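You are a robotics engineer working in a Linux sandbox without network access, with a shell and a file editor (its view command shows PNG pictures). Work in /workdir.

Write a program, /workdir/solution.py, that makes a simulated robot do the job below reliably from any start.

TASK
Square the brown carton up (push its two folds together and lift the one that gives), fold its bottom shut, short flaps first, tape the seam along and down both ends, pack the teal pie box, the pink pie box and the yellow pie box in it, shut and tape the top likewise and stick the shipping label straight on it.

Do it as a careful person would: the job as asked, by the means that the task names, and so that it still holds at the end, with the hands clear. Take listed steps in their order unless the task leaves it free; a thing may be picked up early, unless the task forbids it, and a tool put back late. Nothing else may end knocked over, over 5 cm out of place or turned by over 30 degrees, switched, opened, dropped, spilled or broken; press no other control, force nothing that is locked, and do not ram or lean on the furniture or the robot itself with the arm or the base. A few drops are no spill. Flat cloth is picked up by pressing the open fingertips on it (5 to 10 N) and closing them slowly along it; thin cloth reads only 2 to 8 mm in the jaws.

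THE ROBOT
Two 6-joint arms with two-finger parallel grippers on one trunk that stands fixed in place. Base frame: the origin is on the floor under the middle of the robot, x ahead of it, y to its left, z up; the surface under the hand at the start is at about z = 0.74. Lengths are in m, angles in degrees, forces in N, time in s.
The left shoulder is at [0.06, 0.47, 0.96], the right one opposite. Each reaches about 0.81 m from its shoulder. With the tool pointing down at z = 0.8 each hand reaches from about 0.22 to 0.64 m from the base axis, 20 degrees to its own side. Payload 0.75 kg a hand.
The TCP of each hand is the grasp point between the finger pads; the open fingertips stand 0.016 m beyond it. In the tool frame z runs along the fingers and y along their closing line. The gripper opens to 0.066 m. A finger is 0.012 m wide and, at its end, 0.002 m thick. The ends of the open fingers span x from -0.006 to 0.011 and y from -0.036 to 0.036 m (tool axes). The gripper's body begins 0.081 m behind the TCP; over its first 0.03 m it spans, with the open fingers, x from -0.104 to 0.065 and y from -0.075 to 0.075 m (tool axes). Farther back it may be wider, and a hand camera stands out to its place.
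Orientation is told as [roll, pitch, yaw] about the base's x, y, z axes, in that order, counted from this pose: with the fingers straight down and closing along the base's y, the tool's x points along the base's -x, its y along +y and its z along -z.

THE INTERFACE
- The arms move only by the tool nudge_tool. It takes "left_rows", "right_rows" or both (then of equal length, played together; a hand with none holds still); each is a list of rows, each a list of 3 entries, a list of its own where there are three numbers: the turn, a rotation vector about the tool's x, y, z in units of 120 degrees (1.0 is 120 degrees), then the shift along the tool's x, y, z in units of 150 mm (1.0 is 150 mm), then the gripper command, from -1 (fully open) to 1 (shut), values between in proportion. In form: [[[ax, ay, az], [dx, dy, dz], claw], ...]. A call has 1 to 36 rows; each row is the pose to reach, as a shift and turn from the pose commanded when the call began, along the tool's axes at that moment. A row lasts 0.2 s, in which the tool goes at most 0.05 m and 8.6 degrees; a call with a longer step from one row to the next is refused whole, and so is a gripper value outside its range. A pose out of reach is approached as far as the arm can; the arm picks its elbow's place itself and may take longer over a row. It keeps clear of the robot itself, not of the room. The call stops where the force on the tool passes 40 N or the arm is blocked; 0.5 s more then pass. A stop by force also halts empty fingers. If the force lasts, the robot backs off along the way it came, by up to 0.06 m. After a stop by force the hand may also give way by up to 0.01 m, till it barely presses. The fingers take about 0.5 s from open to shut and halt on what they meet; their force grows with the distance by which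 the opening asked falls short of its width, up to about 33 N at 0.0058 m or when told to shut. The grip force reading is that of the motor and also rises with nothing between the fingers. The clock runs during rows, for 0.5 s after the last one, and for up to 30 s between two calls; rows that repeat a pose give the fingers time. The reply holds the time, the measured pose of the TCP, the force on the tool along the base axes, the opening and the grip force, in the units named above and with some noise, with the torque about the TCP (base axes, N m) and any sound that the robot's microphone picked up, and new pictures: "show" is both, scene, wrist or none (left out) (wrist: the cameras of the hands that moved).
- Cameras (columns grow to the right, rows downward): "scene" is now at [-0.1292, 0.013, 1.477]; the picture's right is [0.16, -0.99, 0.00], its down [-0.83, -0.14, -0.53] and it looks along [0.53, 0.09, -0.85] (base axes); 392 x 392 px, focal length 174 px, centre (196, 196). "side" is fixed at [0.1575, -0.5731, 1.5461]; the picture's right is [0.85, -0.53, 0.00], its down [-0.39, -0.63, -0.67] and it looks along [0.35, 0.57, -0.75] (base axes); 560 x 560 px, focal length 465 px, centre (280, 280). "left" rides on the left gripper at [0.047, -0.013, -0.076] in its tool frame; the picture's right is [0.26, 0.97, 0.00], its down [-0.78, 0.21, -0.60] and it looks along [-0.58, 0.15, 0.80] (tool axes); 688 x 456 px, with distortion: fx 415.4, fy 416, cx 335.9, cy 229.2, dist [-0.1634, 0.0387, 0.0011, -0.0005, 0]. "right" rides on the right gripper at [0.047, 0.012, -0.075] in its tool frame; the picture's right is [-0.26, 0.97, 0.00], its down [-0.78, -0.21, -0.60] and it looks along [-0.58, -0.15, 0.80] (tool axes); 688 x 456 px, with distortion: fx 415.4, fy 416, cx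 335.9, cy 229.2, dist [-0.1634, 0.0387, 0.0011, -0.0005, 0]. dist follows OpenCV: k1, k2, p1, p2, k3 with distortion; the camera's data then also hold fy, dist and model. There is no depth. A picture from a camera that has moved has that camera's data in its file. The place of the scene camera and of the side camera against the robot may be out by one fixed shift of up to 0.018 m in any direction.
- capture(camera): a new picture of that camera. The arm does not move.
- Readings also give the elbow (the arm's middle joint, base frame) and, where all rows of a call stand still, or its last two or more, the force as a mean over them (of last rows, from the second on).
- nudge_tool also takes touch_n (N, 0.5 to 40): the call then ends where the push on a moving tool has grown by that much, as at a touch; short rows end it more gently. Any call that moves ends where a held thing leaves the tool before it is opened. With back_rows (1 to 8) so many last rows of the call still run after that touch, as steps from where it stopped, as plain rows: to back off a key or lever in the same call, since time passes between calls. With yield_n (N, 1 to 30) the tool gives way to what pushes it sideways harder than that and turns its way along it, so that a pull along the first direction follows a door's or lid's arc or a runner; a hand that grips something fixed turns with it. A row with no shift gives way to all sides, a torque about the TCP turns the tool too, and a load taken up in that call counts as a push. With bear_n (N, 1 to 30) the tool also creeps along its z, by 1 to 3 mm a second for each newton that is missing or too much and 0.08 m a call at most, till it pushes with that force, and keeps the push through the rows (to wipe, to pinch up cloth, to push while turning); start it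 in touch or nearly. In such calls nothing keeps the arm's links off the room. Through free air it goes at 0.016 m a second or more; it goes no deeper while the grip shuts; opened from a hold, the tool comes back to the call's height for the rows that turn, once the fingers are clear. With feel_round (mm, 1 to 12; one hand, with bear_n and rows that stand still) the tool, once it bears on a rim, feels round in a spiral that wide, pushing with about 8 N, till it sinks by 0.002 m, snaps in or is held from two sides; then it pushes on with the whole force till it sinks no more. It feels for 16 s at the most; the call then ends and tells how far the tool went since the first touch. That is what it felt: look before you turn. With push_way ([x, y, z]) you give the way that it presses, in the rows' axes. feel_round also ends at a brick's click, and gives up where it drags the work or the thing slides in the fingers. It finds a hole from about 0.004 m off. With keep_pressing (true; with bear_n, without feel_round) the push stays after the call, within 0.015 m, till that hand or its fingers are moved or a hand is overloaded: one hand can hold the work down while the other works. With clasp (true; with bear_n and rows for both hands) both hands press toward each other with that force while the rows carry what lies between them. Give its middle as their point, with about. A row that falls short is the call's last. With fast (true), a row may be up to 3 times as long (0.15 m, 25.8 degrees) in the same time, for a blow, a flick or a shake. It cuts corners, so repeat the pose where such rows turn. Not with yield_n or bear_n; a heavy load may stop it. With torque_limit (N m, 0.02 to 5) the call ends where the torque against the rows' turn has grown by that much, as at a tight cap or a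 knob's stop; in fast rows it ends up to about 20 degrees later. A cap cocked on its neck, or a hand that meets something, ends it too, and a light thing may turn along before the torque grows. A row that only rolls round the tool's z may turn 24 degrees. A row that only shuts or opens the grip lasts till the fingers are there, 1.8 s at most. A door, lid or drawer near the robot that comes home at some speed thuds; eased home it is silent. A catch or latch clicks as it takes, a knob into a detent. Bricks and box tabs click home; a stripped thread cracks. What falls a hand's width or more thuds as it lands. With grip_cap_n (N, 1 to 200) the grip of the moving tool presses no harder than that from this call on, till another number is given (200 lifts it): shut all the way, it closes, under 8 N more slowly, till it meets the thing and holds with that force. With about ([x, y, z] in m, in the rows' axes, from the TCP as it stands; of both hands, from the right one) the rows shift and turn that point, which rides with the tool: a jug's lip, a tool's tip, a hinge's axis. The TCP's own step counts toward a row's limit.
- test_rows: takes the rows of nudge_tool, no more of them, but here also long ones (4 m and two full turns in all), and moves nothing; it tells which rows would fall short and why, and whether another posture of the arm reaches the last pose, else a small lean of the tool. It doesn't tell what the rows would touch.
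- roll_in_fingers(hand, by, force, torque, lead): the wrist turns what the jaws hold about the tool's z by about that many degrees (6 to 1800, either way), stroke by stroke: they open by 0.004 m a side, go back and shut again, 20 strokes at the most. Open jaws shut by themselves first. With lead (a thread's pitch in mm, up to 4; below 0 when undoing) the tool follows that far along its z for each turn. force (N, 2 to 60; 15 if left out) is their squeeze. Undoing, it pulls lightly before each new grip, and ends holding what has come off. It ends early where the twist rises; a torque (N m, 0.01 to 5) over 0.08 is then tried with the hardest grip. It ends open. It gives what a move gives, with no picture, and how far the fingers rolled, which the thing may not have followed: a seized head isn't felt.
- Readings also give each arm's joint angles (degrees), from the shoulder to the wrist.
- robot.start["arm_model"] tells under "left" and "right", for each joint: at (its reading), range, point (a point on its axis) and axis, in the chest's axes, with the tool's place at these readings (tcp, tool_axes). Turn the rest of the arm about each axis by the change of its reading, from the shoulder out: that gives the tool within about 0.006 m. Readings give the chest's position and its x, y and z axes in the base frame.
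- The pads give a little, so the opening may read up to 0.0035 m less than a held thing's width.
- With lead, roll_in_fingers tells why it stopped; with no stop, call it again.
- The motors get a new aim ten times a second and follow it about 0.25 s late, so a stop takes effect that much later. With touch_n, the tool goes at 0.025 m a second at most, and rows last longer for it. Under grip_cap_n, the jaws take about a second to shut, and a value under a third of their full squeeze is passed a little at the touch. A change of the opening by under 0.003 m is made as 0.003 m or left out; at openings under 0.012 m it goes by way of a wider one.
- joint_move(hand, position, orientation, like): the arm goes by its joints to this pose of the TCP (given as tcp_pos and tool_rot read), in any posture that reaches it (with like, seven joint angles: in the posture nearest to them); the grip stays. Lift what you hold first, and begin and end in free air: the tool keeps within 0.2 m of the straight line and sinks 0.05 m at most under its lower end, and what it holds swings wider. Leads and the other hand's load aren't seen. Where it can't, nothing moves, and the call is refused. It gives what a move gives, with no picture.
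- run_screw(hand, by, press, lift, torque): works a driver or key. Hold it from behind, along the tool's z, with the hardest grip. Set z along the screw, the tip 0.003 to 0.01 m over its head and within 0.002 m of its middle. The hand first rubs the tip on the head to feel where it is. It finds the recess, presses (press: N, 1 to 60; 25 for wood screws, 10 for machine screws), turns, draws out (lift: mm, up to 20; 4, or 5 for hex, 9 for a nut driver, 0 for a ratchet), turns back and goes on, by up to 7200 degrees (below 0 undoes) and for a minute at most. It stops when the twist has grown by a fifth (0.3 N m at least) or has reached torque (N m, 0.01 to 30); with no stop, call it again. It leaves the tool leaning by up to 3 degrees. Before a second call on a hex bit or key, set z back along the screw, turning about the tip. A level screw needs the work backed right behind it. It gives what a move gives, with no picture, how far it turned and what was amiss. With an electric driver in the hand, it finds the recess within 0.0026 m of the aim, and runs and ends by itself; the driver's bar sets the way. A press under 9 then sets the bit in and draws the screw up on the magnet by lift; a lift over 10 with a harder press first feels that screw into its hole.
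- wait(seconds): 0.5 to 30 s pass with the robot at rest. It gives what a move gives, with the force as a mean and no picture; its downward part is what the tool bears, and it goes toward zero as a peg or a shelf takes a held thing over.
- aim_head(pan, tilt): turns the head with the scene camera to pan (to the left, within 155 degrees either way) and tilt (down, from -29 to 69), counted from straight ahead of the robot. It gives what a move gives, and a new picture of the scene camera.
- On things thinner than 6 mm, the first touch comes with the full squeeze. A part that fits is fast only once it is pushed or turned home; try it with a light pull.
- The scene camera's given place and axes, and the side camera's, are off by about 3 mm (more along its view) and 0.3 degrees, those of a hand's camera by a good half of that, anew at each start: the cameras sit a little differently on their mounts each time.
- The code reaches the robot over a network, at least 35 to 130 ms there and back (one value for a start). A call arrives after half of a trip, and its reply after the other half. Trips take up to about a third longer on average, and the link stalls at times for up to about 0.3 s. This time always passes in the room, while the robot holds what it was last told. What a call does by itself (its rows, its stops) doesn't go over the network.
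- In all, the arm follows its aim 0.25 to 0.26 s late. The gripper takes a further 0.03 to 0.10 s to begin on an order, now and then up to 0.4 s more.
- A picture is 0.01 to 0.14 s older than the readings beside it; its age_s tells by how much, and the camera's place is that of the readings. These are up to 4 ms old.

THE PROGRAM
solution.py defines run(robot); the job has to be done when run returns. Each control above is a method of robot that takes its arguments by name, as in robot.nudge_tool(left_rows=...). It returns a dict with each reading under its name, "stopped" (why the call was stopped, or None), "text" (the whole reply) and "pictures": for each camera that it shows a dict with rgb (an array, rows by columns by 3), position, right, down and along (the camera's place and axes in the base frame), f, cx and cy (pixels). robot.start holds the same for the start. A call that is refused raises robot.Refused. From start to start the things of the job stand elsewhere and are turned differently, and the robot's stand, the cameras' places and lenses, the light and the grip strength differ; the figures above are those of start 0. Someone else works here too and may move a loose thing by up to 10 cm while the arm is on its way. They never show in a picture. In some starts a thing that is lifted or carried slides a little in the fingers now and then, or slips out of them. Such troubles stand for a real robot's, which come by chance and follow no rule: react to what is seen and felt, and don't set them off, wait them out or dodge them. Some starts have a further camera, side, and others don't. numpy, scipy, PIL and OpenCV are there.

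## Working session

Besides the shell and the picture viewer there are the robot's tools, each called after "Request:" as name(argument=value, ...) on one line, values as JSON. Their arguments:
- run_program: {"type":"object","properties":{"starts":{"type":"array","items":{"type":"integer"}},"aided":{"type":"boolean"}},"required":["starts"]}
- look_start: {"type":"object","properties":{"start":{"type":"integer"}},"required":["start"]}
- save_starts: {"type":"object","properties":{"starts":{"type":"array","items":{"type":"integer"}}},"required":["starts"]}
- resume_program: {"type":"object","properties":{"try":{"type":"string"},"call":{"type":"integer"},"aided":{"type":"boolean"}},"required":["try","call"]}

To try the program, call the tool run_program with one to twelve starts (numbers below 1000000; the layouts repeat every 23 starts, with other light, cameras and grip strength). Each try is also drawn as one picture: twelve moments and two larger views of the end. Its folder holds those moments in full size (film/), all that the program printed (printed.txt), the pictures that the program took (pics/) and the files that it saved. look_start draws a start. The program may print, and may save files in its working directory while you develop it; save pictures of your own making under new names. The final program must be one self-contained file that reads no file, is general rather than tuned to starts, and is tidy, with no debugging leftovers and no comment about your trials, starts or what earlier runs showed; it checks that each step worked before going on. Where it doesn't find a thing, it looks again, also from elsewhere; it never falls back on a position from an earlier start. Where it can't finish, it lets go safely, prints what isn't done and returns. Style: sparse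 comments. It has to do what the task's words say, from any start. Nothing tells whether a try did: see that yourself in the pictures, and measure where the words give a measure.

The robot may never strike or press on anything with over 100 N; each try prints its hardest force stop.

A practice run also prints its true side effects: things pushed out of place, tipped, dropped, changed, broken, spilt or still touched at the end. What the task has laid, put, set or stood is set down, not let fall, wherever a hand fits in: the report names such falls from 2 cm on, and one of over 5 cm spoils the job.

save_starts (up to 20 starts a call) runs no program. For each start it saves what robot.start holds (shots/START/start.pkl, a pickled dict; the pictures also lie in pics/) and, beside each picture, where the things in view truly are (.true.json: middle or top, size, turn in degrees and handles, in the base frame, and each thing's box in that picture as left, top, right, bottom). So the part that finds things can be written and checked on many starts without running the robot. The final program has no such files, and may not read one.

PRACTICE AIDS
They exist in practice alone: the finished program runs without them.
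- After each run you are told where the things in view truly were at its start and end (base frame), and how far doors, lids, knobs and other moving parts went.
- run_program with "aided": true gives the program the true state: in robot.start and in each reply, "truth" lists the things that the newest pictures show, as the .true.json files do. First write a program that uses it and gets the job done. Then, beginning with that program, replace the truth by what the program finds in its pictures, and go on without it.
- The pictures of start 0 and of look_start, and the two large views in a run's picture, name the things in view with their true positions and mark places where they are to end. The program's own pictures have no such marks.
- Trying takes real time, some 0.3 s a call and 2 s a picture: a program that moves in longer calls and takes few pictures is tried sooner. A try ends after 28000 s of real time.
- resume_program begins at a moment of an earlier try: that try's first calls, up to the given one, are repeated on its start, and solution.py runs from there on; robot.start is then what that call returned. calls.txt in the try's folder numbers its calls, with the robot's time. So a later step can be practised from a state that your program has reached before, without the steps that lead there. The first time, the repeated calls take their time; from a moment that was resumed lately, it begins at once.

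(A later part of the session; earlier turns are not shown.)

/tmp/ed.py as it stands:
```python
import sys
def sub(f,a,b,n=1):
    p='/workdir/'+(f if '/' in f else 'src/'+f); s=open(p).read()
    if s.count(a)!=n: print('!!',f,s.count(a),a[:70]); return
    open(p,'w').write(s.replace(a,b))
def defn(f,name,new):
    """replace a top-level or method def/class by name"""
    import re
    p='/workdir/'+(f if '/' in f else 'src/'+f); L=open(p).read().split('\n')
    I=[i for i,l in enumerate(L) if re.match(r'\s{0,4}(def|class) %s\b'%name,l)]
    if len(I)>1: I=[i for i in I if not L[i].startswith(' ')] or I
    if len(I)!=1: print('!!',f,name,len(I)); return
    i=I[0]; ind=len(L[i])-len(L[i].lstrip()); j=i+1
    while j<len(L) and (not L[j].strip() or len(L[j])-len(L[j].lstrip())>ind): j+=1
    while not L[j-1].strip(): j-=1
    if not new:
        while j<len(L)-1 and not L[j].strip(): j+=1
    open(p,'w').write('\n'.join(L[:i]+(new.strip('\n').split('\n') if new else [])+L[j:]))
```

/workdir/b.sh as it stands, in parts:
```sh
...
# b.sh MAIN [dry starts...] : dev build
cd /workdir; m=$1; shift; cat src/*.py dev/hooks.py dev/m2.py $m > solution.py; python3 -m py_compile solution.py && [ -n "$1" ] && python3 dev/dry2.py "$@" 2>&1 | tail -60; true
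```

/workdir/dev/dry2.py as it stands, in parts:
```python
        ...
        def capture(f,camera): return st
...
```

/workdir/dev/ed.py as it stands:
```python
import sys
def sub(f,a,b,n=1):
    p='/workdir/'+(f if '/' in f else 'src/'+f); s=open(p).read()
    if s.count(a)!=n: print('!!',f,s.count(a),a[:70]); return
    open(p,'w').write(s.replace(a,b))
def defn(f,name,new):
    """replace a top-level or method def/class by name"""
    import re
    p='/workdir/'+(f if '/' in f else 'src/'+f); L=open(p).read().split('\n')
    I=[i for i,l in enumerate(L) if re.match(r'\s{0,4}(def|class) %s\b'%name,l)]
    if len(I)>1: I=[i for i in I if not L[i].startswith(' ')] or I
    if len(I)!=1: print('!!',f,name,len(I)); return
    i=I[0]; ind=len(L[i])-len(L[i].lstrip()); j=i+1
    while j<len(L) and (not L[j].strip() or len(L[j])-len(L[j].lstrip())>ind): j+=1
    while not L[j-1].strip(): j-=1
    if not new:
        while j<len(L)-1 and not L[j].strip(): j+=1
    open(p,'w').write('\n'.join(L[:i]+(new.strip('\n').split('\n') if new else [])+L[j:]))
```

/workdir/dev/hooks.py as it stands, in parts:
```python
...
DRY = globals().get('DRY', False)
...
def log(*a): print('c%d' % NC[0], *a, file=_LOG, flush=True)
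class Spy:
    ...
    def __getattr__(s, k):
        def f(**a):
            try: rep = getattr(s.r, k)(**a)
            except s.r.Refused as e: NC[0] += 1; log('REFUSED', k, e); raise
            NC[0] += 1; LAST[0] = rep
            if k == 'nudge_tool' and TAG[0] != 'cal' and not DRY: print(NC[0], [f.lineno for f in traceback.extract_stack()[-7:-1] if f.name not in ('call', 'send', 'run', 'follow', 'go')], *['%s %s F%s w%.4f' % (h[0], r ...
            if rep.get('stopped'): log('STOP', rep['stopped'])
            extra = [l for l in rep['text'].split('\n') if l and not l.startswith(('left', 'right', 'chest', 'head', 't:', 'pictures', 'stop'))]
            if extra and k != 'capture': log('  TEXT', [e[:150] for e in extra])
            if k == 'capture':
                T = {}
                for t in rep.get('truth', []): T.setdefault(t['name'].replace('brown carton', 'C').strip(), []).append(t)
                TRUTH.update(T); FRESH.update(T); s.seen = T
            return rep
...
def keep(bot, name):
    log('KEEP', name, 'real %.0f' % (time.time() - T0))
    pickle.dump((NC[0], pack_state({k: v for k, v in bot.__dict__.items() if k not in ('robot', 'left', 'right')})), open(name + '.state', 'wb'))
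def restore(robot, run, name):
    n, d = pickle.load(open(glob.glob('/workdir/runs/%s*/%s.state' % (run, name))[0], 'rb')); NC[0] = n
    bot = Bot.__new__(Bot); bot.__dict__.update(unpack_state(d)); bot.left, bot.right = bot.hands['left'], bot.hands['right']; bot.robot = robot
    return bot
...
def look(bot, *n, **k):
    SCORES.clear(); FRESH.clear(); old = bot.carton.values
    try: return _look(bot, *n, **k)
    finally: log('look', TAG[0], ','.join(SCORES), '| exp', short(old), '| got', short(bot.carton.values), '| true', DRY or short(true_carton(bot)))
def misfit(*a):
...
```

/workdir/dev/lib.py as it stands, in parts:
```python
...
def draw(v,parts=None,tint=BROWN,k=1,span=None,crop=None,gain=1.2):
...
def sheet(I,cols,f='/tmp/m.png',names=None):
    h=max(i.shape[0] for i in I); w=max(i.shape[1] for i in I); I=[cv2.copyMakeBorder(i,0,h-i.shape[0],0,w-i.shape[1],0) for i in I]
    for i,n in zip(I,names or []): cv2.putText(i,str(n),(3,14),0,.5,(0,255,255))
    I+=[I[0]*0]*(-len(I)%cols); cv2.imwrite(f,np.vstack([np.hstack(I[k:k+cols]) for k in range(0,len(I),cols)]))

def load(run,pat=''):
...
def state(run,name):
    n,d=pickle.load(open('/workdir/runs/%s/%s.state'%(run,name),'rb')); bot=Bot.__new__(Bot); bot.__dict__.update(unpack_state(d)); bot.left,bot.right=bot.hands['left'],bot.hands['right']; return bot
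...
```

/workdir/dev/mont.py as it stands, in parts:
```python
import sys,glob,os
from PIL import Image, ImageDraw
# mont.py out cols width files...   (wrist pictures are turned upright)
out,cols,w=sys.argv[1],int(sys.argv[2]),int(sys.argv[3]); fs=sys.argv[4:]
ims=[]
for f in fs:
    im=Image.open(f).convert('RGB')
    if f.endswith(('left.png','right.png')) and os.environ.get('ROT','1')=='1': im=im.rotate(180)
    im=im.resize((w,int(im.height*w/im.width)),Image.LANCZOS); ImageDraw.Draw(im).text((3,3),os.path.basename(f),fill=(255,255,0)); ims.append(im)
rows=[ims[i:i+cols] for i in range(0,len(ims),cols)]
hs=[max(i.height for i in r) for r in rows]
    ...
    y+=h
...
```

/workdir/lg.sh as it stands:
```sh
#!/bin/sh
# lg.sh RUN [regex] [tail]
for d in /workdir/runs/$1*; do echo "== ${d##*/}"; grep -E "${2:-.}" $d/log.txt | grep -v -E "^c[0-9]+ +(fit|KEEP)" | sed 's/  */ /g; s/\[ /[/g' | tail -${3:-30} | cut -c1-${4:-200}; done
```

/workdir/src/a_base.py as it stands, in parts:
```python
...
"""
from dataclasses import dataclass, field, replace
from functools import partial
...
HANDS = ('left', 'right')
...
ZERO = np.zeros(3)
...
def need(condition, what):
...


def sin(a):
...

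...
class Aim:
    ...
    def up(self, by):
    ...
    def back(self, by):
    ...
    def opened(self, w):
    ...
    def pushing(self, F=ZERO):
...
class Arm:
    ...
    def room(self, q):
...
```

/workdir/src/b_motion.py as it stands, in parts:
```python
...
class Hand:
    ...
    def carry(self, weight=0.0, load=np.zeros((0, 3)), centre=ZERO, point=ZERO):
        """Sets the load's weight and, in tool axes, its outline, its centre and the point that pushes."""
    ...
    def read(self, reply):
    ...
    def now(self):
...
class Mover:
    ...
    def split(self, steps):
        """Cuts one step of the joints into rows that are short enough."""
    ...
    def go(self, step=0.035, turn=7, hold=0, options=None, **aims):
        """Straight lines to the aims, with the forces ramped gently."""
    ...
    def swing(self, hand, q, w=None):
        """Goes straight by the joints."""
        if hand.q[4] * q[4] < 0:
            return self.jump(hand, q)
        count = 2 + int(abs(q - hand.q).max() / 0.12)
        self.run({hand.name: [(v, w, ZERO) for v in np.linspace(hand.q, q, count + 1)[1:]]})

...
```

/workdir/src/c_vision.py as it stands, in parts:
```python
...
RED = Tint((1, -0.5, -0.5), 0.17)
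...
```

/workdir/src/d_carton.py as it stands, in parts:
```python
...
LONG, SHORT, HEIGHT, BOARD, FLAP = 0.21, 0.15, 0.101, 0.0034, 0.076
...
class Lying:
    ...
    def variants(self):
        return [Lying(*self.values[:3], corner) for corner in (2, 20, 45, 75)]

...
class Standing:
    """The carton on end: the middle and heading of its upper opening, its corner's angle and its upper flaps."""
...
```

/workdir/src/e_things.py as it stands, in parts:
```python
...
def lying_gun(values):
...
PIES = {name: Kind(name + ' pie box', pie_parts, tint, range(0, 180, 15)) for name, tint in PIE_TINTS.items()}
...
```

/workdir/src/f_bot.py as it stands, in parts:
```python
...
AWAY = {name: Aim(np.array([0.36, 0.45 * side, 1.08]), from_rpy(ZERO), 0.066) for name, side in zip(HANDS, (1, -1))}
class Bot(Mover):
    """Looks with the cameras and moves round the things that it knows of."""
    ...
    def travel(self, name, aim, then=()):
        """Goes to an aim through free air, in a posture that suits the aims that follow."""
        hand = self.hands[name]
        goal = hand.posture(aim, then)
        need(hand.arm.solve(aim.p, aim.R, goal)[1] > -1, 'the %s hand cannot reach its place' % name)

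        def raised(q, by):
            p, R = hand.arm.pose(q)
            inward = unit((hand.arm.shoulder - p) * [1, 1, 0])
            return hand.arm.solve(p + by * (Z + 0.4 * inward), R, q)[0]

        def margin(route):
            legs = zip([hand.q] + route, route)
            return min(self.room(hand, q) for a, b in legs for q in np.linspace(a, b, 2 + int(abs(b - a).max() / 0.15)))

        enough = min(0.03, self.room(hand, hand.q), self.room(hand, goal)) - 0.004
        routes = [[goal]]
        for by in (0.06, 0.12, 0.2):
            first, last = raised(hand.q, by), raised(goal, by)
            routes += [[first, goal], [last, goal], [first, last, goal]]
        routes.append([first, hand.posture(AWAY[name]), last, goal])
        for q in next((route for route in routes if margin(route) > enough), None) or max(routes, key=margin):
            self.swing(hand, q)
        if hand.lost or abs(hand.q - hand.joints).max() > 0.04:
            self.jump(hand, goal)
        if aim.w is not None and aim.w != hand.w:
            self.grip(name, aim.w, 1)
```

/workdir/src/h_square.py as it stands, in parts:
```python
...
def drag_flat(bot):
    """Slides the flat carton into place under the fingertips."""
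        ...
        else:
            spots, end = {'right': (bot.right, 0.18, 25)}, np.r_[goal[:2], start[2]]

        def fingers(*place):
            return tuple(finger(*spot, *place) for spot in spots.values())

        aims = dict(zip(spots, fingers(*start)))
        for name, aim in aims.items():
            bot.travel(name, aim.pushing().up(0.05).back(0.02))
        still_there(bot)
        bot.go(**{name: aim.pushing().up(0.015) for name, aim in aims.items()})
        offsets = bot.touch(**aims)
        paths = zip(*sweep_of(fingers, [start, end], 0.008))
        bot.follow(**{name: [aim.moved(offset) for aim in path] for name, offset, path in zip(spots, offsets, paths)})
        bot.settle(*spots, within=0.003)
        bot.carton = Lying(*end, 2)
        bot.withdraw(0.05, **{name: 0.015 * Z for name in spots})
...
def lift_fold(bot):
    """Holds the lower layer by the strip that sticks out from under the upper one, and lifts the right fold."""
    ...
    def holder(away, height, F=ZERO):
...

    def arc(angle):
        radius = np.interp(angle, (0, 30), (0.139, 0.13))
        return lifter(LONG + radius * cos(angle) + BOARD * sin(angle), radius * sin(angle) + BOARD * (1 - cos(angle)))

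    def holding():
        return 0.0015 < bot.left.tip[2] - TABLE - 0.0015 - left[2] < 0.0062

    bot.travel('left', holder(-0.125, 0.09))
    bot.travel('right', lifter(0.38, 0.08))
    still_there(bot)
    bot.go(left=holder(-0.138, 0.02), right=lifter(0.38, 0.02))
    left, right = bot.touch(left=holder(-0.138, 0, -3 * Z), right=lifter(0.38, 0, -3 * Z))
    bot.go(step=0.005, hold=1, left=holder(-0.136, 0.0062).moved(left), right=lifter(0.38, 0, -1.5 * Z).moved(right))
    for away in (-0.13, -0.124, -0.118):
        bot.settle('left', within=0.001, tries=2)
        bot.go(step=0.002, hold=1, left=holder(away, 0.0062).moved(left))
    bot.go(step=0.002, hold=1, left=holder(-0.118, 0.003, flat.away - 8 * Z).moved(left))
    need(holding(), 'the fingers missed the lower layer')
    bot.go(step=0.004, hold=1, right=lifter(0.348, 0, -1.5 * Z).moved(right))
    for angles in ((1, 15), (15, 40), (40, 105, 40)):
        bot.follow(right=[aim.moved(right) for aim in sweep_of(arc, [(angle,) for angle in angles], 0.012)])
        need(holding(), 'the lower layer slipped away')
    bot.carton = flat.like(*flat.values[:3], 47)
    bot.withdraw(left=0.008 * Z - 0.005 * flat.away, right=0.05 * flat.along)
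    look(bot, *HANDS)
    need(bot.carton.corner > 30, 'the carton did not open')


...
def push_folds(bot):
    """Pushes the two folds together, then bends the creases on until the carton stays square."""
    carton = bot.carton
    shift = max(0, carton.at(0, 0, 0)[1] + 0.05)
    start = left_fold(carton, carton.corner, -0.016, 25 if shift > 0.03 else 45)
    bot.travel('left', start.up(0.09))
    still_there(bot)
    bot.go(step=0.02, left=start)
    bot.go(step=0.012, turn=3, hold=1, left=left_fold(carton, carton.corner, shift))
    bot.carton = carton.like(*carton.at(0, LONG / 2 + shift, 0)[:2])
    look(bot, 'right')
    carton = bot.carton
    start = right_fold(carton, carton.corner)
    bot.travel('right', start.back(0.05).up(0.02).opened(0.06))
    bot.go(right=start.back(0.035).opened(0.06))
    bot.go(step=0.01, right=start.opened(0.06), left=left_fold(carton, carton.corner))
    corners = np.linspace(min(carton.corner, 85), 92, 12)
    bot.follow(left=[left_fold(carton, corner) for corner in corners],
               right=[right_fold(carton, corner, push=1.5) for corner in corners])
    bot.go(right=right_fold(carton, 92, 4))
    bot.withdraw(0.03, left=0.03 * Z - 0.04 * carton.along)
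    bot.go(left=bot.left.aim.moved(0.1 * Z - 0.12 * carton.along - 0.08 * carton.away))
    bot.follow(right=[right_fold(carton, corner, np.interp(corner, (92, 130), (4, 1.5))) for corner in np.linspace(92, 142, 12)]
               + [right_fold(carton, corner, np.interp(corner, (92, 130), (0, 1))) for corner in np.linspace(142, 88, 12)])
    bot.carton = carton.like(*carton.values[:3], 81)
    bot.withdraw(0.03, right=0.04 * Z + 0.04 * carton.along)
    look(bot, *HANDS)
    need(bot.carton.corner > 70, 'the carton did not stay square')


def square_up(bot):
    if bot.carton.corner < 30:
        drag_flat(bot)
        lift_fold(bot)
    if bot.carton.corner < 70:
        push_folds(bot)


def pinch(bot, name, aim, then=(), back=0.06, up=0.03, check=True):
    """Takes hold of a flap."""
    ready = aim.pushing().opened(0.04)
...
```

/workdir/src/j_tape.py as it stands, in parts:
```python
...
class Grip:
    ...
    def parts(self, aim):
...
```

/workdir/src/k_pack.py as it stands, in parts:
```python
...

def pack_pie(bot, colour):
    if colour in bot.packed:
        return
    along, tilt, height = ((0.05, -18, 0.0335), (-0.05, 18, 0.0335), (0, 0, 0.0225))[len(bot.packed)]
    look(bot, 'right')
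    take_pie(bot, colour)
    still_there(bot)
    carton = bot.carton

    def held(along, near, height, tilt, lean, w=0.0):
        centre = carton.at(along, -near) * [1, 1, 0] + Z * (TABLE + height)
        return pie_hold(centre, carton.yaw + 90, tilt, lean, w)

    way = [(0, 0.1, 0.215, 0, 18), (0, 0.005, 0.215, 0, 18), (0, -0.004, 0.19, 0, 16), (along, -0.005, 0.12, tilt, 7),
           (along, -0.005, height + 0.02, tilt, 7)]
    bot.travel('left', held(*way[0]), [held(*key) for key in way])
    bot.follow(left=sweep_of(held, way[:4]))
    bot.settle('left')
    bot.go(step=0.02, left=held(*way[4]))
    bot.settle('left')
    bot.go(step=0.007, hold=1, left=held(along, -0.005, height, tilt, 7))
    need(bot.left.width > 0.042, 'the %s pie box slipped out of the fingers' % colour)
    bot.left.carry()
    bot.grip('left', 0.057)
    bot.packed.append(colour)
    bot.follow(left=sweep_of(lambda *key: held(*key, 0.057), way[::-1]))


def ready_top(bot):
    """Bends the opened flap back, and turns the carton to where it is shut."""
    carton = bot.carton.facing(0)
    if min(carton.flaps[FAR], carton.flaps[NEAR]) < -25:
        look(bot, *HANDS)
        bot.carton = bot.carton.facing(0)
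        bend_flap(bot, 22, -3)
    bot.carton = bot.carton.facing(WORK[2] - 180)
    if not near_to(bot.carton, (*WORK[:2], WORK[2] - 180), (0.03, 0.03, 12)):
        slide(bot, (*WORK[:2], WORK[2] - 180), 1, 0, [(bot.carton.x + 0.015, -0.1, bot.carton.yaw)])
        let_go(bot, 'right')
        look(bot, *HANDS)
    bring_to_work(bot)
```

```bash
cd /workdir && cat > mv.sh <<'E'
#!/bin/sh
# mv.sh RUN from to : compact moves
python3 - "$@" <<'P'
import sys,re,glob
d=glob.glob('/workdir/runs/%s*'%sys.argv[1])[0]; a,b=int(sys.argv[2]),int(sys.argv[3])
for l in open(d+'/moves.txt'):
    n=int(l.split()[0])
    if a<=n<=b:
        ln=re.findall(r'\d+',l[l.index('['):l.index(']')]); r=l[l.index(']')+1:]
        r=re.sub(r'F\[(.*?)\]',lambda m:'F'+','.join('%.0f'%float(x) for x in m[1].split(',')),r); r=re.sub(r'\[(.*?)\]',lambda m:','.join('%.0f'%(1e3*float(x)) for x in m[1].split(',')),r); r=re.sub(r'w0\.0(\d\d)(\d)',lambda m:'w%d'%round(int(m[1]+m[2])/10),r)
        print(n,'L'+([x for x in ln if int(x)>1050] or ln or ['?'])[-1],r.strip())
P
E
chmod +x mv.sh; ./mv.sh 068_start0 113 131; ls runs/068_start0/film | head -20; cat pic.sh
```

```text
113 L1310 l 480,43,774 F0,-1,3 w60
114 L1311 l 480,-50,771 F-8,8,6 w60
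115 L435 r 368,-345,1076 F7,3,3 w66
118 L1316 r 465,-397,841 F1,-1,4 w66
119 L465 r 465,-397,840 F2,-0,2 w60
120 L1317 r 465,-384,818 F-3,0,4 w60
121 L1318 l 478,-51,768 F5,-4,-4 w60 r 466,-349,808 F2,-1,3 w60
122 L1320 l 479,-25,765 F10,-7,-7 w60 r 467,-240,884 F1,0,-5 w60
123 L1322 r 469,-246,882 F3,1,-1 w60
124 L992 l 479,-25,765 F9,-8,-6 w60
125 L993 l 483,17,795 F10,-7,-6 w60
126 L994 l 480,18,822 F4,-3,-4 w60
127 L1324 l 403,139,924 F7,-4,-3 w60
128 L1325 r 470,-256,887 F0,-0,3 w60
129 L992 r 470,-255,887 F1,-0,2 w60
130 L993 r 470,-295,925 F1,2,-5 w60
131 L994 r 470,-296,954 F-0,1,-4 w60
00_0s.png
01_8s.png
02_34s.png
03_54s.png
04_81s.png
05_93s.png
06_110s.png
07_128s.png
08_154s.png
09_174s.png
10_213s.png
11_214s.png
#!/bin/sh
# pic.sh cols width [pattern] : montage of the latest run's own pictures
d=$(ls -d /workdir/runs/${RUN:-}* | tail -1)
python3 /workdir/dev/mont.py /tmp/m.png $1 $2 $(ls $d/pics/*.png | grep -v '/000_' | grep -E "${3:-.}" | sort)
```

```bash
cd /workdir && cat > src/m_main.py <<'E'
# ---------------------------------------------------------------- the job

def retreat(bot):
    """Lets go and lifts the hands off the work."""
    for name, hand in bot.hands.items():
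        hand.carry()
        if bot.room(hand, hand.q) > 0.03 and not hand.F.any():
            continue
        free = hand.now.opened(min(0.066, max(hand.w, hand.width + 0.012)))
        for aim in (free, free.back(0.05), free.back(0.05).up(0.08)):
            with suppress(Trouble):
                bot.go(step=0.015, hold=1, **{name: aim})


def attempt(bot, steps, tries=5):
    """Runs the steps, which skip what is already done; after trouble it looks afresh and starts over."""
    for count in range(tries):
        try:
            if count and bot.gun is not None:
                look(bot, *HANDS)
            for step in steps:
                step(bot)
            return True
        except Trouble as trouble:
            print('Trouble: %s.' % trouble)
            retreat(bot)
    return False


def phases():
    return {'find the things': [calibrate, find_things],
            'square the carton up, shut and tape its bottom':
                [square_up, turn_over, fold_bottom_shorts, bring_to_work, shut_and_tape],
            'stand the carton on its bottom': [turn_back],
            'pack the pie boxes': [open_for_packing, pack_pies],
            'shut and tape the top': [ready_top, fold_top_shorts, bring_to_work, shut_and_tape],
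            'stick the label on': [stick_label]}


def work(bot, undone):
    for what, steps in list(undone.items()):
        if not attempt(bot, steps):
            break
        del undone[what]
    for name in HANDS:
        with suppress(Trouble):
            bot.travel(name, AWAY[name])
    print('Not done: %s.' % '; '.join(undone) if undone else 'The carton is packed, taped and labelled.')


def run(robot):
    work(Bot(robot), phases())
E
cat > dev/m2.py <<'E'
NAMES = 'calibrate find_things square_up turn_over fold_bottom_shorts bring_to_work shut_and_tape turn_back open_for_packing pack_pies ready_top fold_top_shorts stick_label'.split()
class Stop(BaseException): pass
LASTSTAGE = [None]; TROUBLES = [0, 99]; SKIP = [0]
def _wrap(name, f):
    def wrapped(bot):
        n = name.replace('fold_', '').replace('_and_', '_') + ('2' if len(bot.packed) == 3 and name in ('bring_to_work', 'shut_and_tape') else ''); TAG[0] = n; c = NC[0]
        f(bot)
        if NC[0] > c: keep(bot, n)
        if n == LASTSTAGE[0]: raise Stop
    return wrapped
for _n in NAMES: globals()[_n] = _wrap(_n, globals()[_n])
_retreat = retreat
def retreat(bot):
    import sys; e = sys.exc_info()[1]
    log('TROUBLE', TAG[0], str(e)[:110], [f.lineno for f in traceback.extract_tb(e.__traceback__) if f.lineno > 1050 and f.name not in ('attempt', 'wrapped')]); TROUBLES[0] += 1
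    if not DRY:
        for c in ('scene', 'side'):
            try: bot.robot.capture(camera=c)
            except Exception: pass
    if DRY or TROUBLES[0] >= TROUBLES[1]: raise Stop
    _retreat(bot)
def stages(bot, phase=0, last=None, troubles=4, skip=0):
    LASTSTAGE[0] = last; TROUBLES[1] = troubles; P = dict(list(phases().items())[phase:]); k = next(iter(P)); P[k] = P[k][skip:]
    try: work(bot, P)
    except Stop: pass
    except Exception: log(traceback.format_exc())
E
echo "def run(robot): stages(Bot(Spy(robot)))" > dev/r.py
cat > /tmp/e1.py <<'E'
exec(open('/workdir/dev/ed.py').read())
sub('a_base.py',"from dataclasses","from contextlib import suppress\nfrom dataclasses")
sub('dev/hooks.py',"TAG[0] != 'cal'","TAG[0] != 'calibrate'")
sub('b_motion.py',"self.run({hand.name: [(v, w, ZERO) for v in np.linspace(hand.q, q, count + 1)[1:]]})",
 "path = np.linspace(hand.q, q, count + 1)[1:]\n        self.run({hand.name: [(v, w if i >= count - 3 else None, ZERO) for i, v in enumerate(path)]})")
sub('f_bot.py',"self.swing(hand, q)","self.swing(hand, q, aim.w if q is goal else None)")
sub('h_square.py',"bot.travel(name, aim.pushing().up(0.05).back(0.02))","bot.travel(name, aim.pushing().up(0.05 + SHORT * sin(bot.carton.corner)).back(0.02))")
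sub('h_square.py',"bot.travel('left', holder(-0.125, 0.09))\n    bot.travel('right', lifter(0.38, 0.08))","bot.travel('left', holder(-0.138, 0.07).back(0.03))\n    bot.travel('right', lifter(0.38, 0.06).back(0.03))")
sub('h_square.py',"(40, 105, 40)):","(40, 122), (122, 50)):")
sub('h_square.py',"flat.values[:3], 47)","flat.values[:3], 56)")
sub('h_square.py',"need(bot.carton.corner > 30, 'the carton did not open')","need(bot.carton.corner >= 45, 'the carton did not open')")
defn('h_square.py','square_up','''
def square_up(bot):
    if isinstance(bot.carton, Standing):
        return
    if bot.carton.corner < 45:
        drag_flat(bot)
        lift_fold(bot)
    if bot.carton.corner < 72:
        push_folds(bot)
''')
sub('h_square.py',"corner > 70, 'the","corner >= 72, 'the")
sub('k_pack.py','''def pack_pie(bot, colour):
    if colour in bot.packed:
        return
''','''def pack_pie(bot, colour):
''')
sub('k_pack.py','''def ready_top(bot):''','''def pack_pies(bot):
    for colour in PIES:
        if colour not in bot.packed:
            pack_pie(bot, colour)


def ready_top(bot):''')
sub('d_carton.py',"(2, 20, 45, 75)]","(2, 20, 45, 75, 100)]")
E
python3 /tmp/e1.py; ./b.sh dev/r.py 22 | cut -c1-900
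```

```text
The carton is packed, taped and labelled.
22 c551 T/look:1180 arms 14 | turn_over:1390 arms 18 | shut_long:1582 rshort 12 | shut_long:1591 lshort 3 | take_gun:1660 r:gun -11 | take_pie:1865 l:teal -15 l:pink -15 l:yellow -15 | bend_flap:1825 arms 1 | take_gun:1660b r:gun -11 | stick_lab:1951 l:feeder -2 | stick_lab:1961 rshort 2
```

Request:
run_program(starts=[22,0,2], aided=true)

```text
start 22: the program ran to its end; ended at 424 s after 287 calls; force stops 0; side effects: none; picture: runs/069_start22/film.png
truly, at the start (base frame, m): brown carton middle [0.465, -0.065, 0.742], turned -90.0 degrees; pie box middle [0.43, 0.125, 0.762], turned 0.0 degrees; brown carton inside top [0.42, -0.065, 0.818], turned -90.0 degrees; pie box middle [0.43, 0.205, 0.762], turned 0.0 degrees; pie box middle [0.43, 0.285, 0.762], turned 0.0 degrees; shipping label middle [0.62, 0.16, 0.815], turned -90.0 degrees; order tray middle [0.43, 0.205, 0.745], turned -90.0 degrees; brown carton left bottom flap middle [0.38, -0.035, 0.748], turned to 0.0 degrees (shut 90.0, open 0.0); brown carton front bottom flap middle [0.376, -0.065, 0.742], turned to 0.0 degrees (shut 90.0, open 0.0); brown carton back bottom flap middle [0.376, -0.215, 0.751], turned to 0.0 degrees (shut 90.0, open 0.0); brown carton left wall middle [0.465, -0.035, 0.748], turned to 2.0 degrees (shut 90.0, open 0.0); brown carton right bottom flap middle [0.38, -0.245, 0.744], turned to -0.0 degrees (shut 90.0, open 0.0); brown carton back wall middle [0.465, -0.215, 0.751], turned to 178.0 degrees (shut 90.0, open 0.0); brown carton right wall middle [0.465, -0.245, 0.744], turned to 2.0 degrees (shut 90.0, open 0.0); label feeder middle [0.646, 0.16, 0.777], turned -90.0 degrees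; brown carton left top flap middle [0.55, -0.035, 0.748], turned to 0.0 degrees (shut 90.0, open 0.0)
truly, at the end (base frame, m): brown carton middle [0.373, -0.168, 0.866], turned -30.0 degrees; pie box middle [0.43, 0.125, 0.762], turned 0.0 degrees; pie box middle [0.43, 0.205, 0.762], turned 0.0 degrees; pie box middle [0.43, 0.285, 0.762], turned 0.0 degrees; shipping label middle [0.62, 0.16, 0.815], turned -90.0 degrees; brown carton front bottom flap middle [0.388, -0.141, 0.94], turned to 52.6 degrees (shut 90.0, open 0.0); brown carton back bottom flap middle [0.44, -0.064, 0.94], turned to 52.5 degrees (shut 90.0, open 0.0); brown carton left bottom flap middle [0.354, -0.07, 0.914], turned to 88.7 degrees (shut 90.0, open 0.0); brown carton right bottom flap middle [0.474, -0.135, 0.914], turned to 88.7 degrees (shut 90.0, open 0.0); brown carton left wall middle [0.321, -0.05, 0.866], turned to 87.5 degrees (shut 90.0, open 0.0); brown carton back wall middle [0.455, -0.037, 0.866], turned to 92.5 degrees (shut 90.0, open 0.0); brown carton right wall middle [0.507, -0.155, 0.866], turned to 87.5 degrees (shut 90.0, open 0.0); brown carton left top flap middle [0.321, -0.05, 0.782], turned to -0.0 degrees (shut 90.0, open 0.0); brown carton front top flap middle [0.374, -0.167, 0.778], turned to 1.4 degrees (shut 90.0, open 0.0); brown carton back top flap middle [0.455, -0.037, 0.778], turned to 0.1 degrees (shut 90.0, open 0.0); brown carton right top flap middle [0.507, -0.155, 0.782], turned to 0.0 degrees (shut 90.0, open 0.0)
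truly, parts that move: brown carton left bottom flap turns from 90 (shut) to 0 (open) degrees: 0 at the start, 0 to 123.1 on the way, 88.7 at the end; brown carton front bottom flap turns from 90 (shut) to 0 (open) degrees: 0 at the start, -1.5 to 90.3 on the way, 52.6 at the end; brown carton back bottom flap turns from 90 (shut) to 0 (open) degrees: 0 at the start, -1.6 to 90.3 on the way, 52.5 at the end; brown carton left wall turns from 90 (shut) to 0 (open) degrees: 2 at the start, 2 to 120.1 on the way, 87.5 at the end; brown carton right bottom flap turns from 90 (shut) to 0 (open) degrees: -0 at the start, -0 to 107.5 on the way, 88.7 at the end; brown carton back wall turns from 90 (shut) to 0 (open) degrees: 178 at the start, 59.9 to 178 on the way, 92.5 at the end; brown carton right wall turns from 90 (shut) to 0 (open) degrees: 2 at the start, 2 to 120.1 on the way, 87.5 at the end; brown carton left top flap turns from 90 (shut) to 0 (open) degrees: 0 at the start, 0 to 0 on the way, -0 at the end
Trouble: the tape gun was not seen from close by.
Trouble: the fingers missed the flap.
Trouble: the right hand cannot reach its place.
Trouble: the right hand cannot reach its place.

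start 0: the program ran to its end; ended at 426 s after 283 calls; force stops 0; side effects: none; picture: runs/069_start0/film.png
truly, at the start (base frame, m): brown carton middle [0.454, -0.076, 0.742], turned -101.0 degrees; pie box middle [0.452, 0.135, 0.762], turned 7.0 degrees; brown carton inside top [0.41, -0.068, 0.818], turned -101.0 degrees; pie box middle [0.441, 0.214, 0.762], turned 7.0 degrees; pie box middle [0.431, 0.294, 0.762], turned 7.0 degrees; shipping label middle [0.629, 0.208, 0.815], turned -119.0 degrees; brown carton left bottom flap middle [0.376, -0.031, 0.748], turned to 0.0 degrees (shut 90.0, open 0.0); brown carton front bottom flap middle [0.367, -0.06, 0.742], turned to 0.0 degrees (shut 90.0, open 0.0); order tray middle [0.441, 0.214, 0.745], turned -83.0 degrees; brown carton back bottom flap middle [0.339, -0.208, 0.751], turned to 0.0 degrees (shut 90.0, open 0.0); brown carton left wall middle [0.46, -0.047, 0.748], turned to 2.0 degrees (shut 90.0, open 0.0); label feeder middle [0.652, 0.196, 0.777], turned -119.0 degrees; brown carton right bottom flap middle [0.338, -0.238, 0.744], turned to -0.0 degrees (shut 90.0, open 0.0); brown carton back wall middle [0.427, -0.224, 0.751], turned to 178.0 degrees (shut 90.0, open 0.0); brown carton left top flap middle [0.543, -0.062, 0.748], turned to 0.0 degrees (shut 90.0, open 0.0); brown carton right wall middle [0.421, -0.254, 0.744], turned to 2.0 degrees (shut 90.0, open 0.0)
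truly, at the end (base frame, m): brown carton middle [0.376, -0.164, 0.866], turned -24.0 degrees; pie box middle [0.452, 0.135, 0.762], turned 7.0 degrees; brown carton inside top [0.407, -0.094, 0.911], turned -24.0 degrees; pie box middle [0.441, 0.214, 0.762], turned 7.0 degrees; pie box middle [0.431, 0.294, 0.762], turned 7.0 degrees; shipping label middle [0.629, 0.208, 0.815], turned -119.0 degrees; brown carton front bottom flap middle [0.389, -0.137, 0.94], turned to 52.7 degrees (shut 90.0, open 0.0); brown carton back bottom flap middle [0.432, -0.054, 0.94], turned to 52.5 degrees (shut 90.0, open 0.0); brown carton left bottom flap middle [0.347, -0.069, 0.914], turned to 88.7 degrees (shut 90.0, open 0.0); brown carton right bottom flap middle [0.474, -0.122, 0.914], turned to 88.7 degrees (shut 90.0, open 0.0); brown carton left wall middle [0.312, -0.052, 0.866], turned to 87.6 degrees (shut 90.0, open 0.0); brown carton back wall middle [0.444, -0.026, 0.866], turned to 92.4 degrees (shut 90.0, open 0.0); brown carton right wall middle [0.508, -0.138, 0.866], turned to 87.6 degrees (shut 90.0, open 0.0); brown carton left top flap middle [0.312, -0.052, 0.782], turned to 0.0 degrees (shut 90.0, open 0.0); brown carton front top flap middle [0.377, -0.164, 0.778], turned to 1.4 degrees (shut 90.0, open 0.0); brown carton back top flap middle [0.444, -0.026, 0.778], turned to -0.1 degrees (shut 90.0, open 0.0)
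truly, parts that move: brown carton left bottom flap turns from 90 (shut) to 0 (open) degrees: 0 at the start, -0.1 to 125.5 on the way, 88.7 at the end; brown carton front bottom flap turns from 90 (shut) to 0 (open) degrees: 0 at the start, -1.1 to 90.3 on the way, 52.7 at the end; brown carton back bottom flap turns from 90 (shut) to 0 (open) degrees: 0 at the start, -1.6 to 90.3 on the way, 52.5 at the end; brown carton left wall turns from 90 (shut) to 0 (open) degrees: 2 at the start, 2 to 118.6 on the way, 87.6 at the end; brown carton right bottom flap turns from 90 (shut) to 0 (open) degrees: -0 at the start, -0 to 105.3 on the way, 88.7 at the end; brown carton back wall turns from 90 (shut) to 0 (open) degrees: 178 at the start, 61.4 to 178 on the way, 92.4 at the end; brown carton left top flap turns from 90 (shut) to 0 (open) degrees: 0 at the start, 0 to 0 on the way, 0 at the end; brown carton right wall turns from 90 (shut) to 0 (open) degrees: 2 at the start, 2 to 118.6 on the way, 87.6 at the end
Trouble: the tape gun was not seen from close by.
Trouble: the fingers missed the flap.
Trouble: the right hand cannot reach its place.
Trouble: the right hand cannot reach its place.

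start 2: the program ran to its end; ended at 449 s after 292 calls; force stops 0; side effects: none; picture: runs/069_start2/film.png
truly, at the start (base frame, m): brown carton middle [0.515, -0.115, 0.742], turned -90.0 degrees; pie box middle [0.532, 0.221, 0.762], turned 88.0 degrees; brown carton inside top [0.47, -0.115, 0.818], turned -90.0 degrees; pie box middle [0.452, 0.223, 0.762], turned 88.0 degrees; pie box middle [0.372, 0.225, 0.762], turned 88.0 degrees; shipping label middle [0.67, 0.11, 0.815], turned -90.0 degrees; brown carton left bottom flap middle [0.43, -0.085, 0.748], turned to 0.0 degrees (shut 90.0, open 0.0); brown carton front bottom flap middle [0.426, -0.115, 0.742], turned to 0.0 degrees (shut 90.0, open 0.0); brown carton left wall middle [0.515, -0.085, 0.748], turned to 2.0 degrees (shut 90.0, open 0.0); brown carton back bottom flap middle [0.426, -0.265, 0.751], turned to 0.0 degrees (shut 90.0, open 0.0); brown carton left top flap middle [0.6, -0.085, 0.748], turned to 0.0 degrees (shut 90.0, open 0.0); brown carton back wall middle [0.515, -0.265, 0.751], turned to 178.0 degrees (shut 90.0, open 0.0); brown carton front top flap middle [0.604, -0.115, 0.742], turned to 0.0 degrees (shut 90.0, open 0.0); order tray middle [0.452, 0.223, 0.745], turned -2.0 degrees; brown carton back top flap middle [0.604, -0.265, 0.751], turned to 0.0 degrees (shut 90.0, open 0.0); label feeder middle [0.696, 0.11, 0.777], turned -90.0 degrees
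truly, at the end (base frame, m): brown carton middle [0.348, -0.174, 0.866], turned -40.0 degrees; pie box middle [0.532, 0.221, 0.762], turned 88.0 degrees; brown carton inside top [0.397, -0.115, 0.911], turned -40.0 degrees; pie box middle [0.452, 0.223, 0.762], turned 88.0 degrees; pie box middle [0.372, 0.225, 0.762], turned 88.0 degrees; shipping label middle [0.67, 0.11, 0.815], turned -90.0 degrees; brown carton front bottom flap middle [0.348, -0.174, 0.955], turned to 0.5 degrees (shut 90.0, open 0.0); brown carton back bottom flap middle [0.432, -0.083, 0.941], turned to 52.0 degrees (shut 90.0, open 0.0); brown carton left bottom flap middle [0.346, -0.074, 0.916], turned to 85.4 degrees (shut 90.0, open 0.0); brown carton right bottom flap middle [0.453, -0.16, 0.914], turned to 88.7 degrees (shut 90.0, open 0.0); brown carton left wall middle [0.318, -0.048, 0.866], turned to 87.6 degrees (shut 90.0, open 0.0); brown carton right wall middle [0.482, -0.185, 0.866], turned to 87.6 degrees (shut 90.0, open 0.0); brown carton back wall middle [0.451, -0.06, 0.866], turned to 92.4 degrees (shut 90.0, open 0.0); brown carton front top flap middle [0.348, -0.174, 0.778], turned to 0.6 degrees (shut 90.0, open 0.0); brown carton left top flap middle [0.318, -0.048, 0.782], turned to 0.0 degrees (shut 90.0, open 0.0); brown carton right top flap middle [0.482, -0.185, 0.782], turned to -0.0 degrees (shut 90.0, open 0.0)
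truly, parts that move: brown carton left bottom flap turns from 90 (shut) to 0 (open) degrees: 0 at the start, -0.1 to 138.6 on the way, 85.4 at the end; brown carton front bottom flap turns from 90 (shut) to 0 (open) degrees: 0 at the start, -4.3 to 0.5 on the way, 0.5 at the end; brown carton left wall turns from 90 (shut) to 0 (open) degrees: 2 at the start, 2 to 119.7 on the way, 87.6 at the end; brown carton back bottom flap turns from 90 (shut) to 0 (open) degrees: 0 at the start, -1.6 to 90.3 on the way, 52 at the end; brown carton left top flap turns from 90 (shut) to 0 (open) degrees: 0 at the start, 0 to 0 on the way, 0 at the end; brown carton back wall turns from 90 (shut) to 0 (open) degrees: 178 at the start, 60.3 to 178 on the way, 92.4 at the end; brown carton front top flap turns from 90 (shut) to 0 (open) degrees: 0 at the start, -2.7 to 2 on the way, 0.6 at the end; brown carton back top flap turns from 90 (shut) to 0 (open) degrees: 0 at the start, -0.4 to 2.3 on the way, 0.5 at the end
Trouble: a move was stopped: stopped in row 7 (right hand): the held thing left the tool; the commanded pose is now the measured one.
Trouble: a move was stopped: stopped in row 18 (left hand): the arm was blocked (hand on something outside); the commanded pose is now the measured one.
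Trouble: the carton has been moved.
Trouble: the carton has been moved.
```

```bash
cd /workdir && sed -i 's/| sed .s\/  \*\/ \/g; s\/\\\[ \/\[\/g. |/| sed "s\/  *\/ \/g; s\/\\\\[ \/[\/g; s\/ 1.00$\/\/; s\/ | exp[^|]*|\/ |\/" |/' lg.sh; ./lg.sh 069_start22 'look|find|TROUBLE|misfit' 60 150 | grep -v 'misfit 0.0' | tail -n +9; ./lg.sh 069_start2/ 'look|TROUBLE|misfit' 60 150 | grep -v 'misfit 0.0' | tail -n +3
```

```text
c74 look square_up 0.93 | got 467 -82 -87 2 | true 469 -83 -87 2
c106 look square_up 0.88 | got 472 -81 -88 57 | true 473 -84 -88 56
c113 look square_up 0.80 | got 478 -147 -87 44 | true 477 -150 -88 44
c132 look square_up 0.81 | got 478 -145 -86 75 | true 476 -147 -87 75
c146 look turn_over 0.72 | got 408 -128 90 75 -0.05 -0.83 0.13 0.30 | true 410 -131 89 75 -0.80 0 0.40 -0
c170 look bottom_shorts 0.81 | got 399 -136 91 87 0.67 -1 65 0.05 | true 400 -137 90 87 -0.40 -2 66 -0
c191 look bottom_shorts 0.77 | got 406 -130 93 87 0.48 -2 68 53 | true 406 -134 92 87 -0.80 -0.50 63 51
c205 look bring_to_work 0.78 | got 399 -115 150 86 0.34 -0.49 72 54 | true 398 -116 149 86 -0.80 -2 63 51
c207 misfit 0.10
c236 look shut_tape 0.80 | got 393 -106 147 88 91 88 90 89 | true 393 -108 147 87 90 90 90 90
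c238 find tape gun 643 -517 0.27 m0.73 | err None
c240 find tape gun None m0.51 | err None
c242 find tape gun 643 -517 0.31 m0.72 | err None
c244 find tape gun None m0.49 | err None
c246 find tape gun 643 -517 0.29 m0.70 | err None
c248 find tape gun None m0.47 | err None
c248 TROUBLE shut_tape the tape gun was not seen from close by [1734, 1655]
c258 look shut_tape 0.66 | got 389 -106 147 87 79 88 90 87 | true 390 -107 147 88 53 53 89 89
c267 TROUBLE shut_tape the fingers missed the flap [1731, 1572, 1355]
c278 look shut_tape 0.67 | got 413 -101 151 87 80 88 90 87 | true 414 -102 150 88 52 53 89 89
c278 TROUBLE bring_to_work the right hand cannot reach its place [1542, 1437, 1348]
c285 look bring_to_work 0.72 | got 414 -100 151 88 52 88 90 86 | true 414 -102 150 88 52 53 89 89
c285 TROUBLE bring_to_work the right hand cannot reach its place [1542, 1437, 1348]
== calibrate.state
== calls.txt
== film
== film.png
== find_things.state
== log.txt
== moves.txt
== pics
== printed.txt
== solution.py
== square_up.state
== turn_over.state
== vgrep: /workdir/runs/069_start2/bottom_shorts.state/log.txt: Not a directory
grep: /workdir/runs/069_start2/bring_to_work.state/log.txt: Not a directory
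grep: /workdir/runs/069_start2/calibrate.state/log.txt: Not a directory
grep: /workdir/runs/069_start2/calls.txt/log.txt: Not a directory
grep: /workdir/runs/069_start2/film/log.txt: No such file or directory
grep: /workdir/runs/069_start2/film.png/log.txt: Not a directory
grep: /workdir/runs/069_start2/find_things.state/log.txt: Not a directory
grep: /workdir/runs/069_start2/log.txt/log.txt: Not a directory
grep: /workdir/runs/069_start2/moves.txt/log.txt: Not a directory
grep: /workdir/runs/069_start2/pics/log.txt: No such file or directory
grep: /workdir/runs/069_start2/printed.txt/log.txt: Not a directory
grep: /workdir/runs/069_start2/solution.py/log.txt: Not a directory
grep: /workdir/runs/069_start2/square_up.state/log.txt: Not a directory
grep: /workdir/runs/069_start2/turn_over.state/log.txt: Not a directory
grep: /workdir/runs/069_start2/v/log.txt: No such file or directory
```

```bash
cd /workdir && cat > lg.sh <<'E'
#!/bin/sh
# lg.sh RUN[_startS] [regex] [tail] [width]
case $1 in *_*) D=/workdir/runs/$1;; *) D=$(ls -d /workdir/runs/$1*);; esac
for d in $D; do echo "== ${d##*/}"; grep -E "${2:-.}" $d/log.txt | grep -v -E "^c[0-9]+ +(fit|KEEP|misfit 0.0)" | sed 's/  */ /g; s/\[ /[/g; s/ 1.00$//; s/ | exp[^|]*|/ |/; s/ -\?0\.[0-9][0-9] / 0 /g; s/ -\?0\.[0-9][0-9] / 0 /g; s/stopped in row/row/; s/; the commanded.*now[a-z ]*//' | tail -${3:-30} | cut -c1-${4:-170}; done
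E
sed -i "s/log('look', TAG\[0\], ','.join(SCORES)/log('look', TAG[0], 's' + ','.join(SCORES)/" dev/hooks.py
./lg.sh 069_start2 'look|TROUBLE|misfit' 60 | tail -n +3; ./lg.sh 069_start0 'look' 60 | head -10|tail -n +3
cat > /tmp/t2.py <<'E'
exec(open('/workdir/dev/lib.py').read())
V=load('069_start22','0240'); b=state('069_start22','bring_to_work'); v=V[0]
I=[draw(v,lying_gun([.6415,-.520,0]),RED)]
V=load('069_start22','0258')+load('069_start22','0257')+load('069_start22','0256')
for v in V: I.append(draw(v,Standing(.390,-.107,147,88,53,53,89,89,inverted=True).parts(),k=1))
sheet([cv2.resize(i,None,fx=.8,fy=.8,interpolation=cv2.INTER_AREA) for i in I],2)
E
python3 /tmp/t2.py
```

```text
c103 look square_up 0 | got 485 -78 -91 56 | true 486 -82 -91 56
c110 look square_up 0 | got 488 -145 -90 42 | true 489 -149 -91 42
c121 TROUBLE square_up a move was stopped: row 7 (right hand): the held thing left the tool[1342, 1327]
c132 look square_up 0 | got 491 -86 -91 59 | true 491 -89 -91 59
c139 look square_up 0 | got 492 -155 -91 51 | true 491 -159 -91 52
c158 look square_up 0 | got 494 -153 -90 77 | true 493 -157 -90 76
c173 look turn_over 0 | got 421 -128 90 76 2 -3 1 0 | true 421 -133 89 76 0 0 0 1.00
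c201 look bottom_shorts 0 | got 418 -142 91 88 3 -2 66 0 | true 417 -146 90 87 1 0 72 1.00
c224 look bottom_shorts 0 | got 418 -143 91 87 1 -4 65 44 | true 416 -147 90 87 0 -2 72 53
c237 look bring_to_work 0 | got 399 -117 150 86 1 -2 76 46 | true 397 -120 149 87 0 -2 72 53
c239 misfit 0.14
c262 TROUBLE shut_tape a move was stopped: row 18 (left hand): the arm was blocked (hand on something outside); the comman [1731, 1594]
c277 look shut_tape 0 | got 403 -113 140 88 52 0 88 86 | true 400 -117 140 88 52 0 85 89
c279 misfit 0.16
c279 TROUBLE bring_to_work the carton has been moved [1542, 1437, 1350, 1196]
c288 look bring_to_work 0 | got 403 -113 140 88 51 0 88 86 | true 400 -117 140 88 52 0 85 89
c290 misfit 0.16
c290 TROUBLE bring_to_work the carton has been moved [1542, 1437, 1350, 1196]
c101 look square_up 0 | got 473 -70 -91 55 | true 476 -72 -92 55
c108 look square_up 0 | got 474 -147 -91 47 | true 477 -150 -91 47
c127 look square_up 0 | got 475 -145 -91 75 | true 478 -146 -92 75
c141 look turn_over 0.63,0.63,0.63,0.35,0.16,0.13,0.18,-0.11 | got 406 -128 90 75 2 -2 0 1 | true 411 -130 89 75 0 0 0 0.50
c165 look bottom_shorts 0 | got 397 -141 90 89 3 0 67 0 | true 401 -142 90 89 1 0 64 0.50
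c185 look bottom_shorts 0 | got 402 -142 92 87 2 0 63 51 | true 405 -144 91 87 0 0 64 50
c198 look bring_to_work 0 | got 399 -114 150 87 2 0 73 52 | true 400 -115 149 87 0 -1 64 50
c232 look shut_tape 0 | got 396 -106 148 88 91 89 90 89 | true 398 -109 147 87 90 90 90 90
```

View /tmp/m.png

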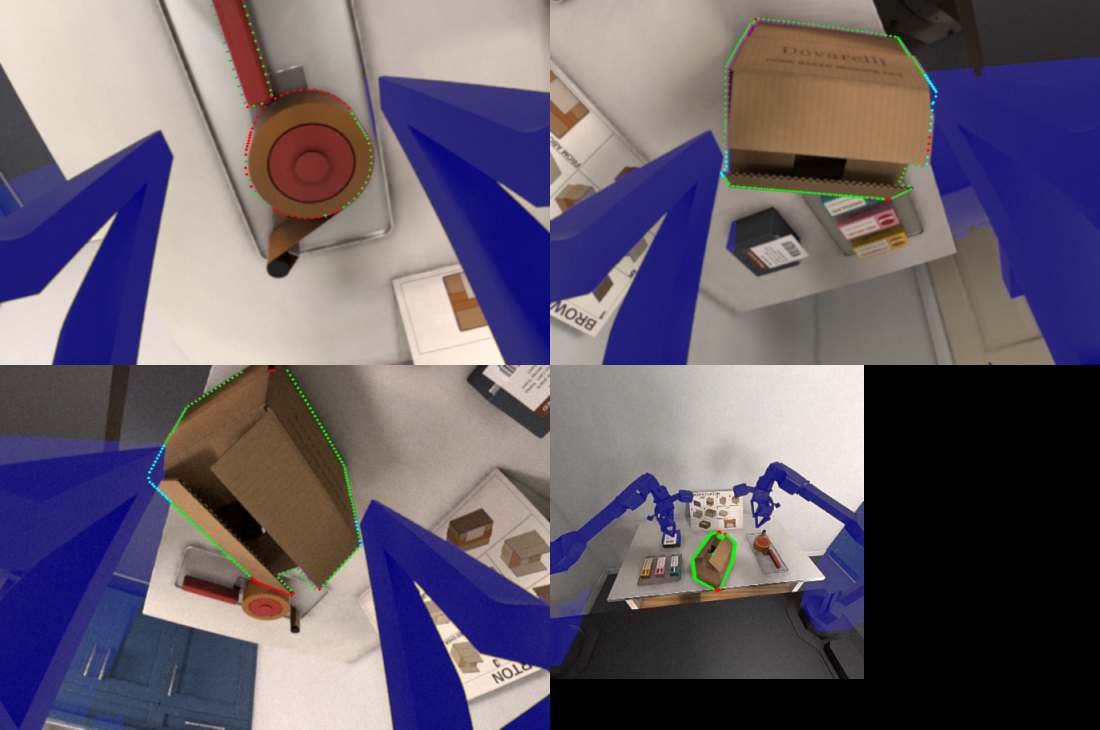

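```bash
cd /workdir && ./mv.sh 069_start2 244 262; echo; ./mv.sh 069_start22 222 232; ls runs/069_start2/pics | sed -n '60,66p'; python3 - <<'E'
import glob,cv2,numpy as np
F=sorted(glob.glob('/workdir/runs/069_start2/pics/*side*.png')); print(F)
F2=sorted(glob.glob('/workdir/runs/069_start2/film/*.png')); print([f[-9:] for f in F2])
E
grep -n "" runs/069_start2/calls.txt | sed -n '258,266p' | cut -c1-120
```

```text
244 L467 l 360,-8,970 F4,-9,-1 w2
245 L1574 r 368,-84,1047 F-9,-7,-3 w0
246 L1575 r 364,-87,968 F1,1,3 w0
247 L1576 r 365,-88,901 F2,1,13 w0
248 L1577 l 346,-36,951 F-6,15,8 w3
249 L1578 r 358,-96,935 F7,5,-3 w0
250 L1579 r 360,-97,1026 F-0,1,-5 w0
251 L1580 l 341,-52,922 F-3,11,10 w2
252 L1582 r 442,-131,1036 F5,3,3 w0
253 L1583 r 449,-129,961 F5,3,3 w0
254 L1584 r 450,-129,953 F5,3,3 w0
255 L1585 l 341,-53,922 F-1,8,2 w8
256 L1586 l 306,-57,929 F-0,-1,-6 w8
257 L1587 r 451,-130,931 F8,5,22 w0
258 L1589 l 297,-55,1019 F1,-6,-3 w8
259 L1591 l 304,-158,1035 F-2,4,-6 w34
260 L1592 l 307,-163,1011 F-1,4,2 w34
261 L1593 l 312,-157,1006 F-0,3,0 w34
262 L1594 l 324,-149,1004 F-1,6,-4 w34

222 L1586 l 299,-61,942 F3,-11,-6 w9
223 L1587 r 447,-120,938 F5,4,19 w0
224 L1589 l 287,-57,1034 F0,-1,-4 w9
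225 L1591 l 300,-156,1054 F1,-11,1 w34
226 L1592 l 300,-158,992 F4,-22,2 w34
227 L1593 l 307,-145,993 F5,-20,1 w34
228 L1594 l 347,-83,933 F1,-2,16 w34
229 L1596 l 347,-84,932 F0,-1,20 w34
230 L994 r 450,-124,940 F0,2,-3 w0
231 L995 r 450,-123,963 F-4,-2,-4 w0
232 L996 r 451,-123,992 F-5,-3,-0 w0
123_scene.png
124_left.json
124_left.png
125_right.json
125_right.png
127_scene.json
127_scene.png
['/workdir/runs/069_start2/pics/000_side.png', '/workdir/runs/069_start2/pics/146_side.png', '/workdir/runs/069_start2/pics/295_side.png', '/workdir/runs/069_start2/pics/312_side.png', '/workdir/runs/069_start2/pics/323_side.png']
['00_0s.png', '1_29s.png', '2_83s.png', '_112s.png', '_172s.png', '_211s.png', '_272s.png', '_322s.png', '_371s.png', '_419s.png', '_446s.png', '_449s.png']
258:258 408.7 s nudge_tool
259:259 411.6 s nudge_tool
260:260 412.8 s nudge_tool
261:261 414.0 s nudge_tool
262:262 418.7 s nudge_tool
263:263 418.9 s capture
264:264 419.0 s capture
265:265 420.1 s nudge_tool
266:266 421.2 s nudge_tool
```

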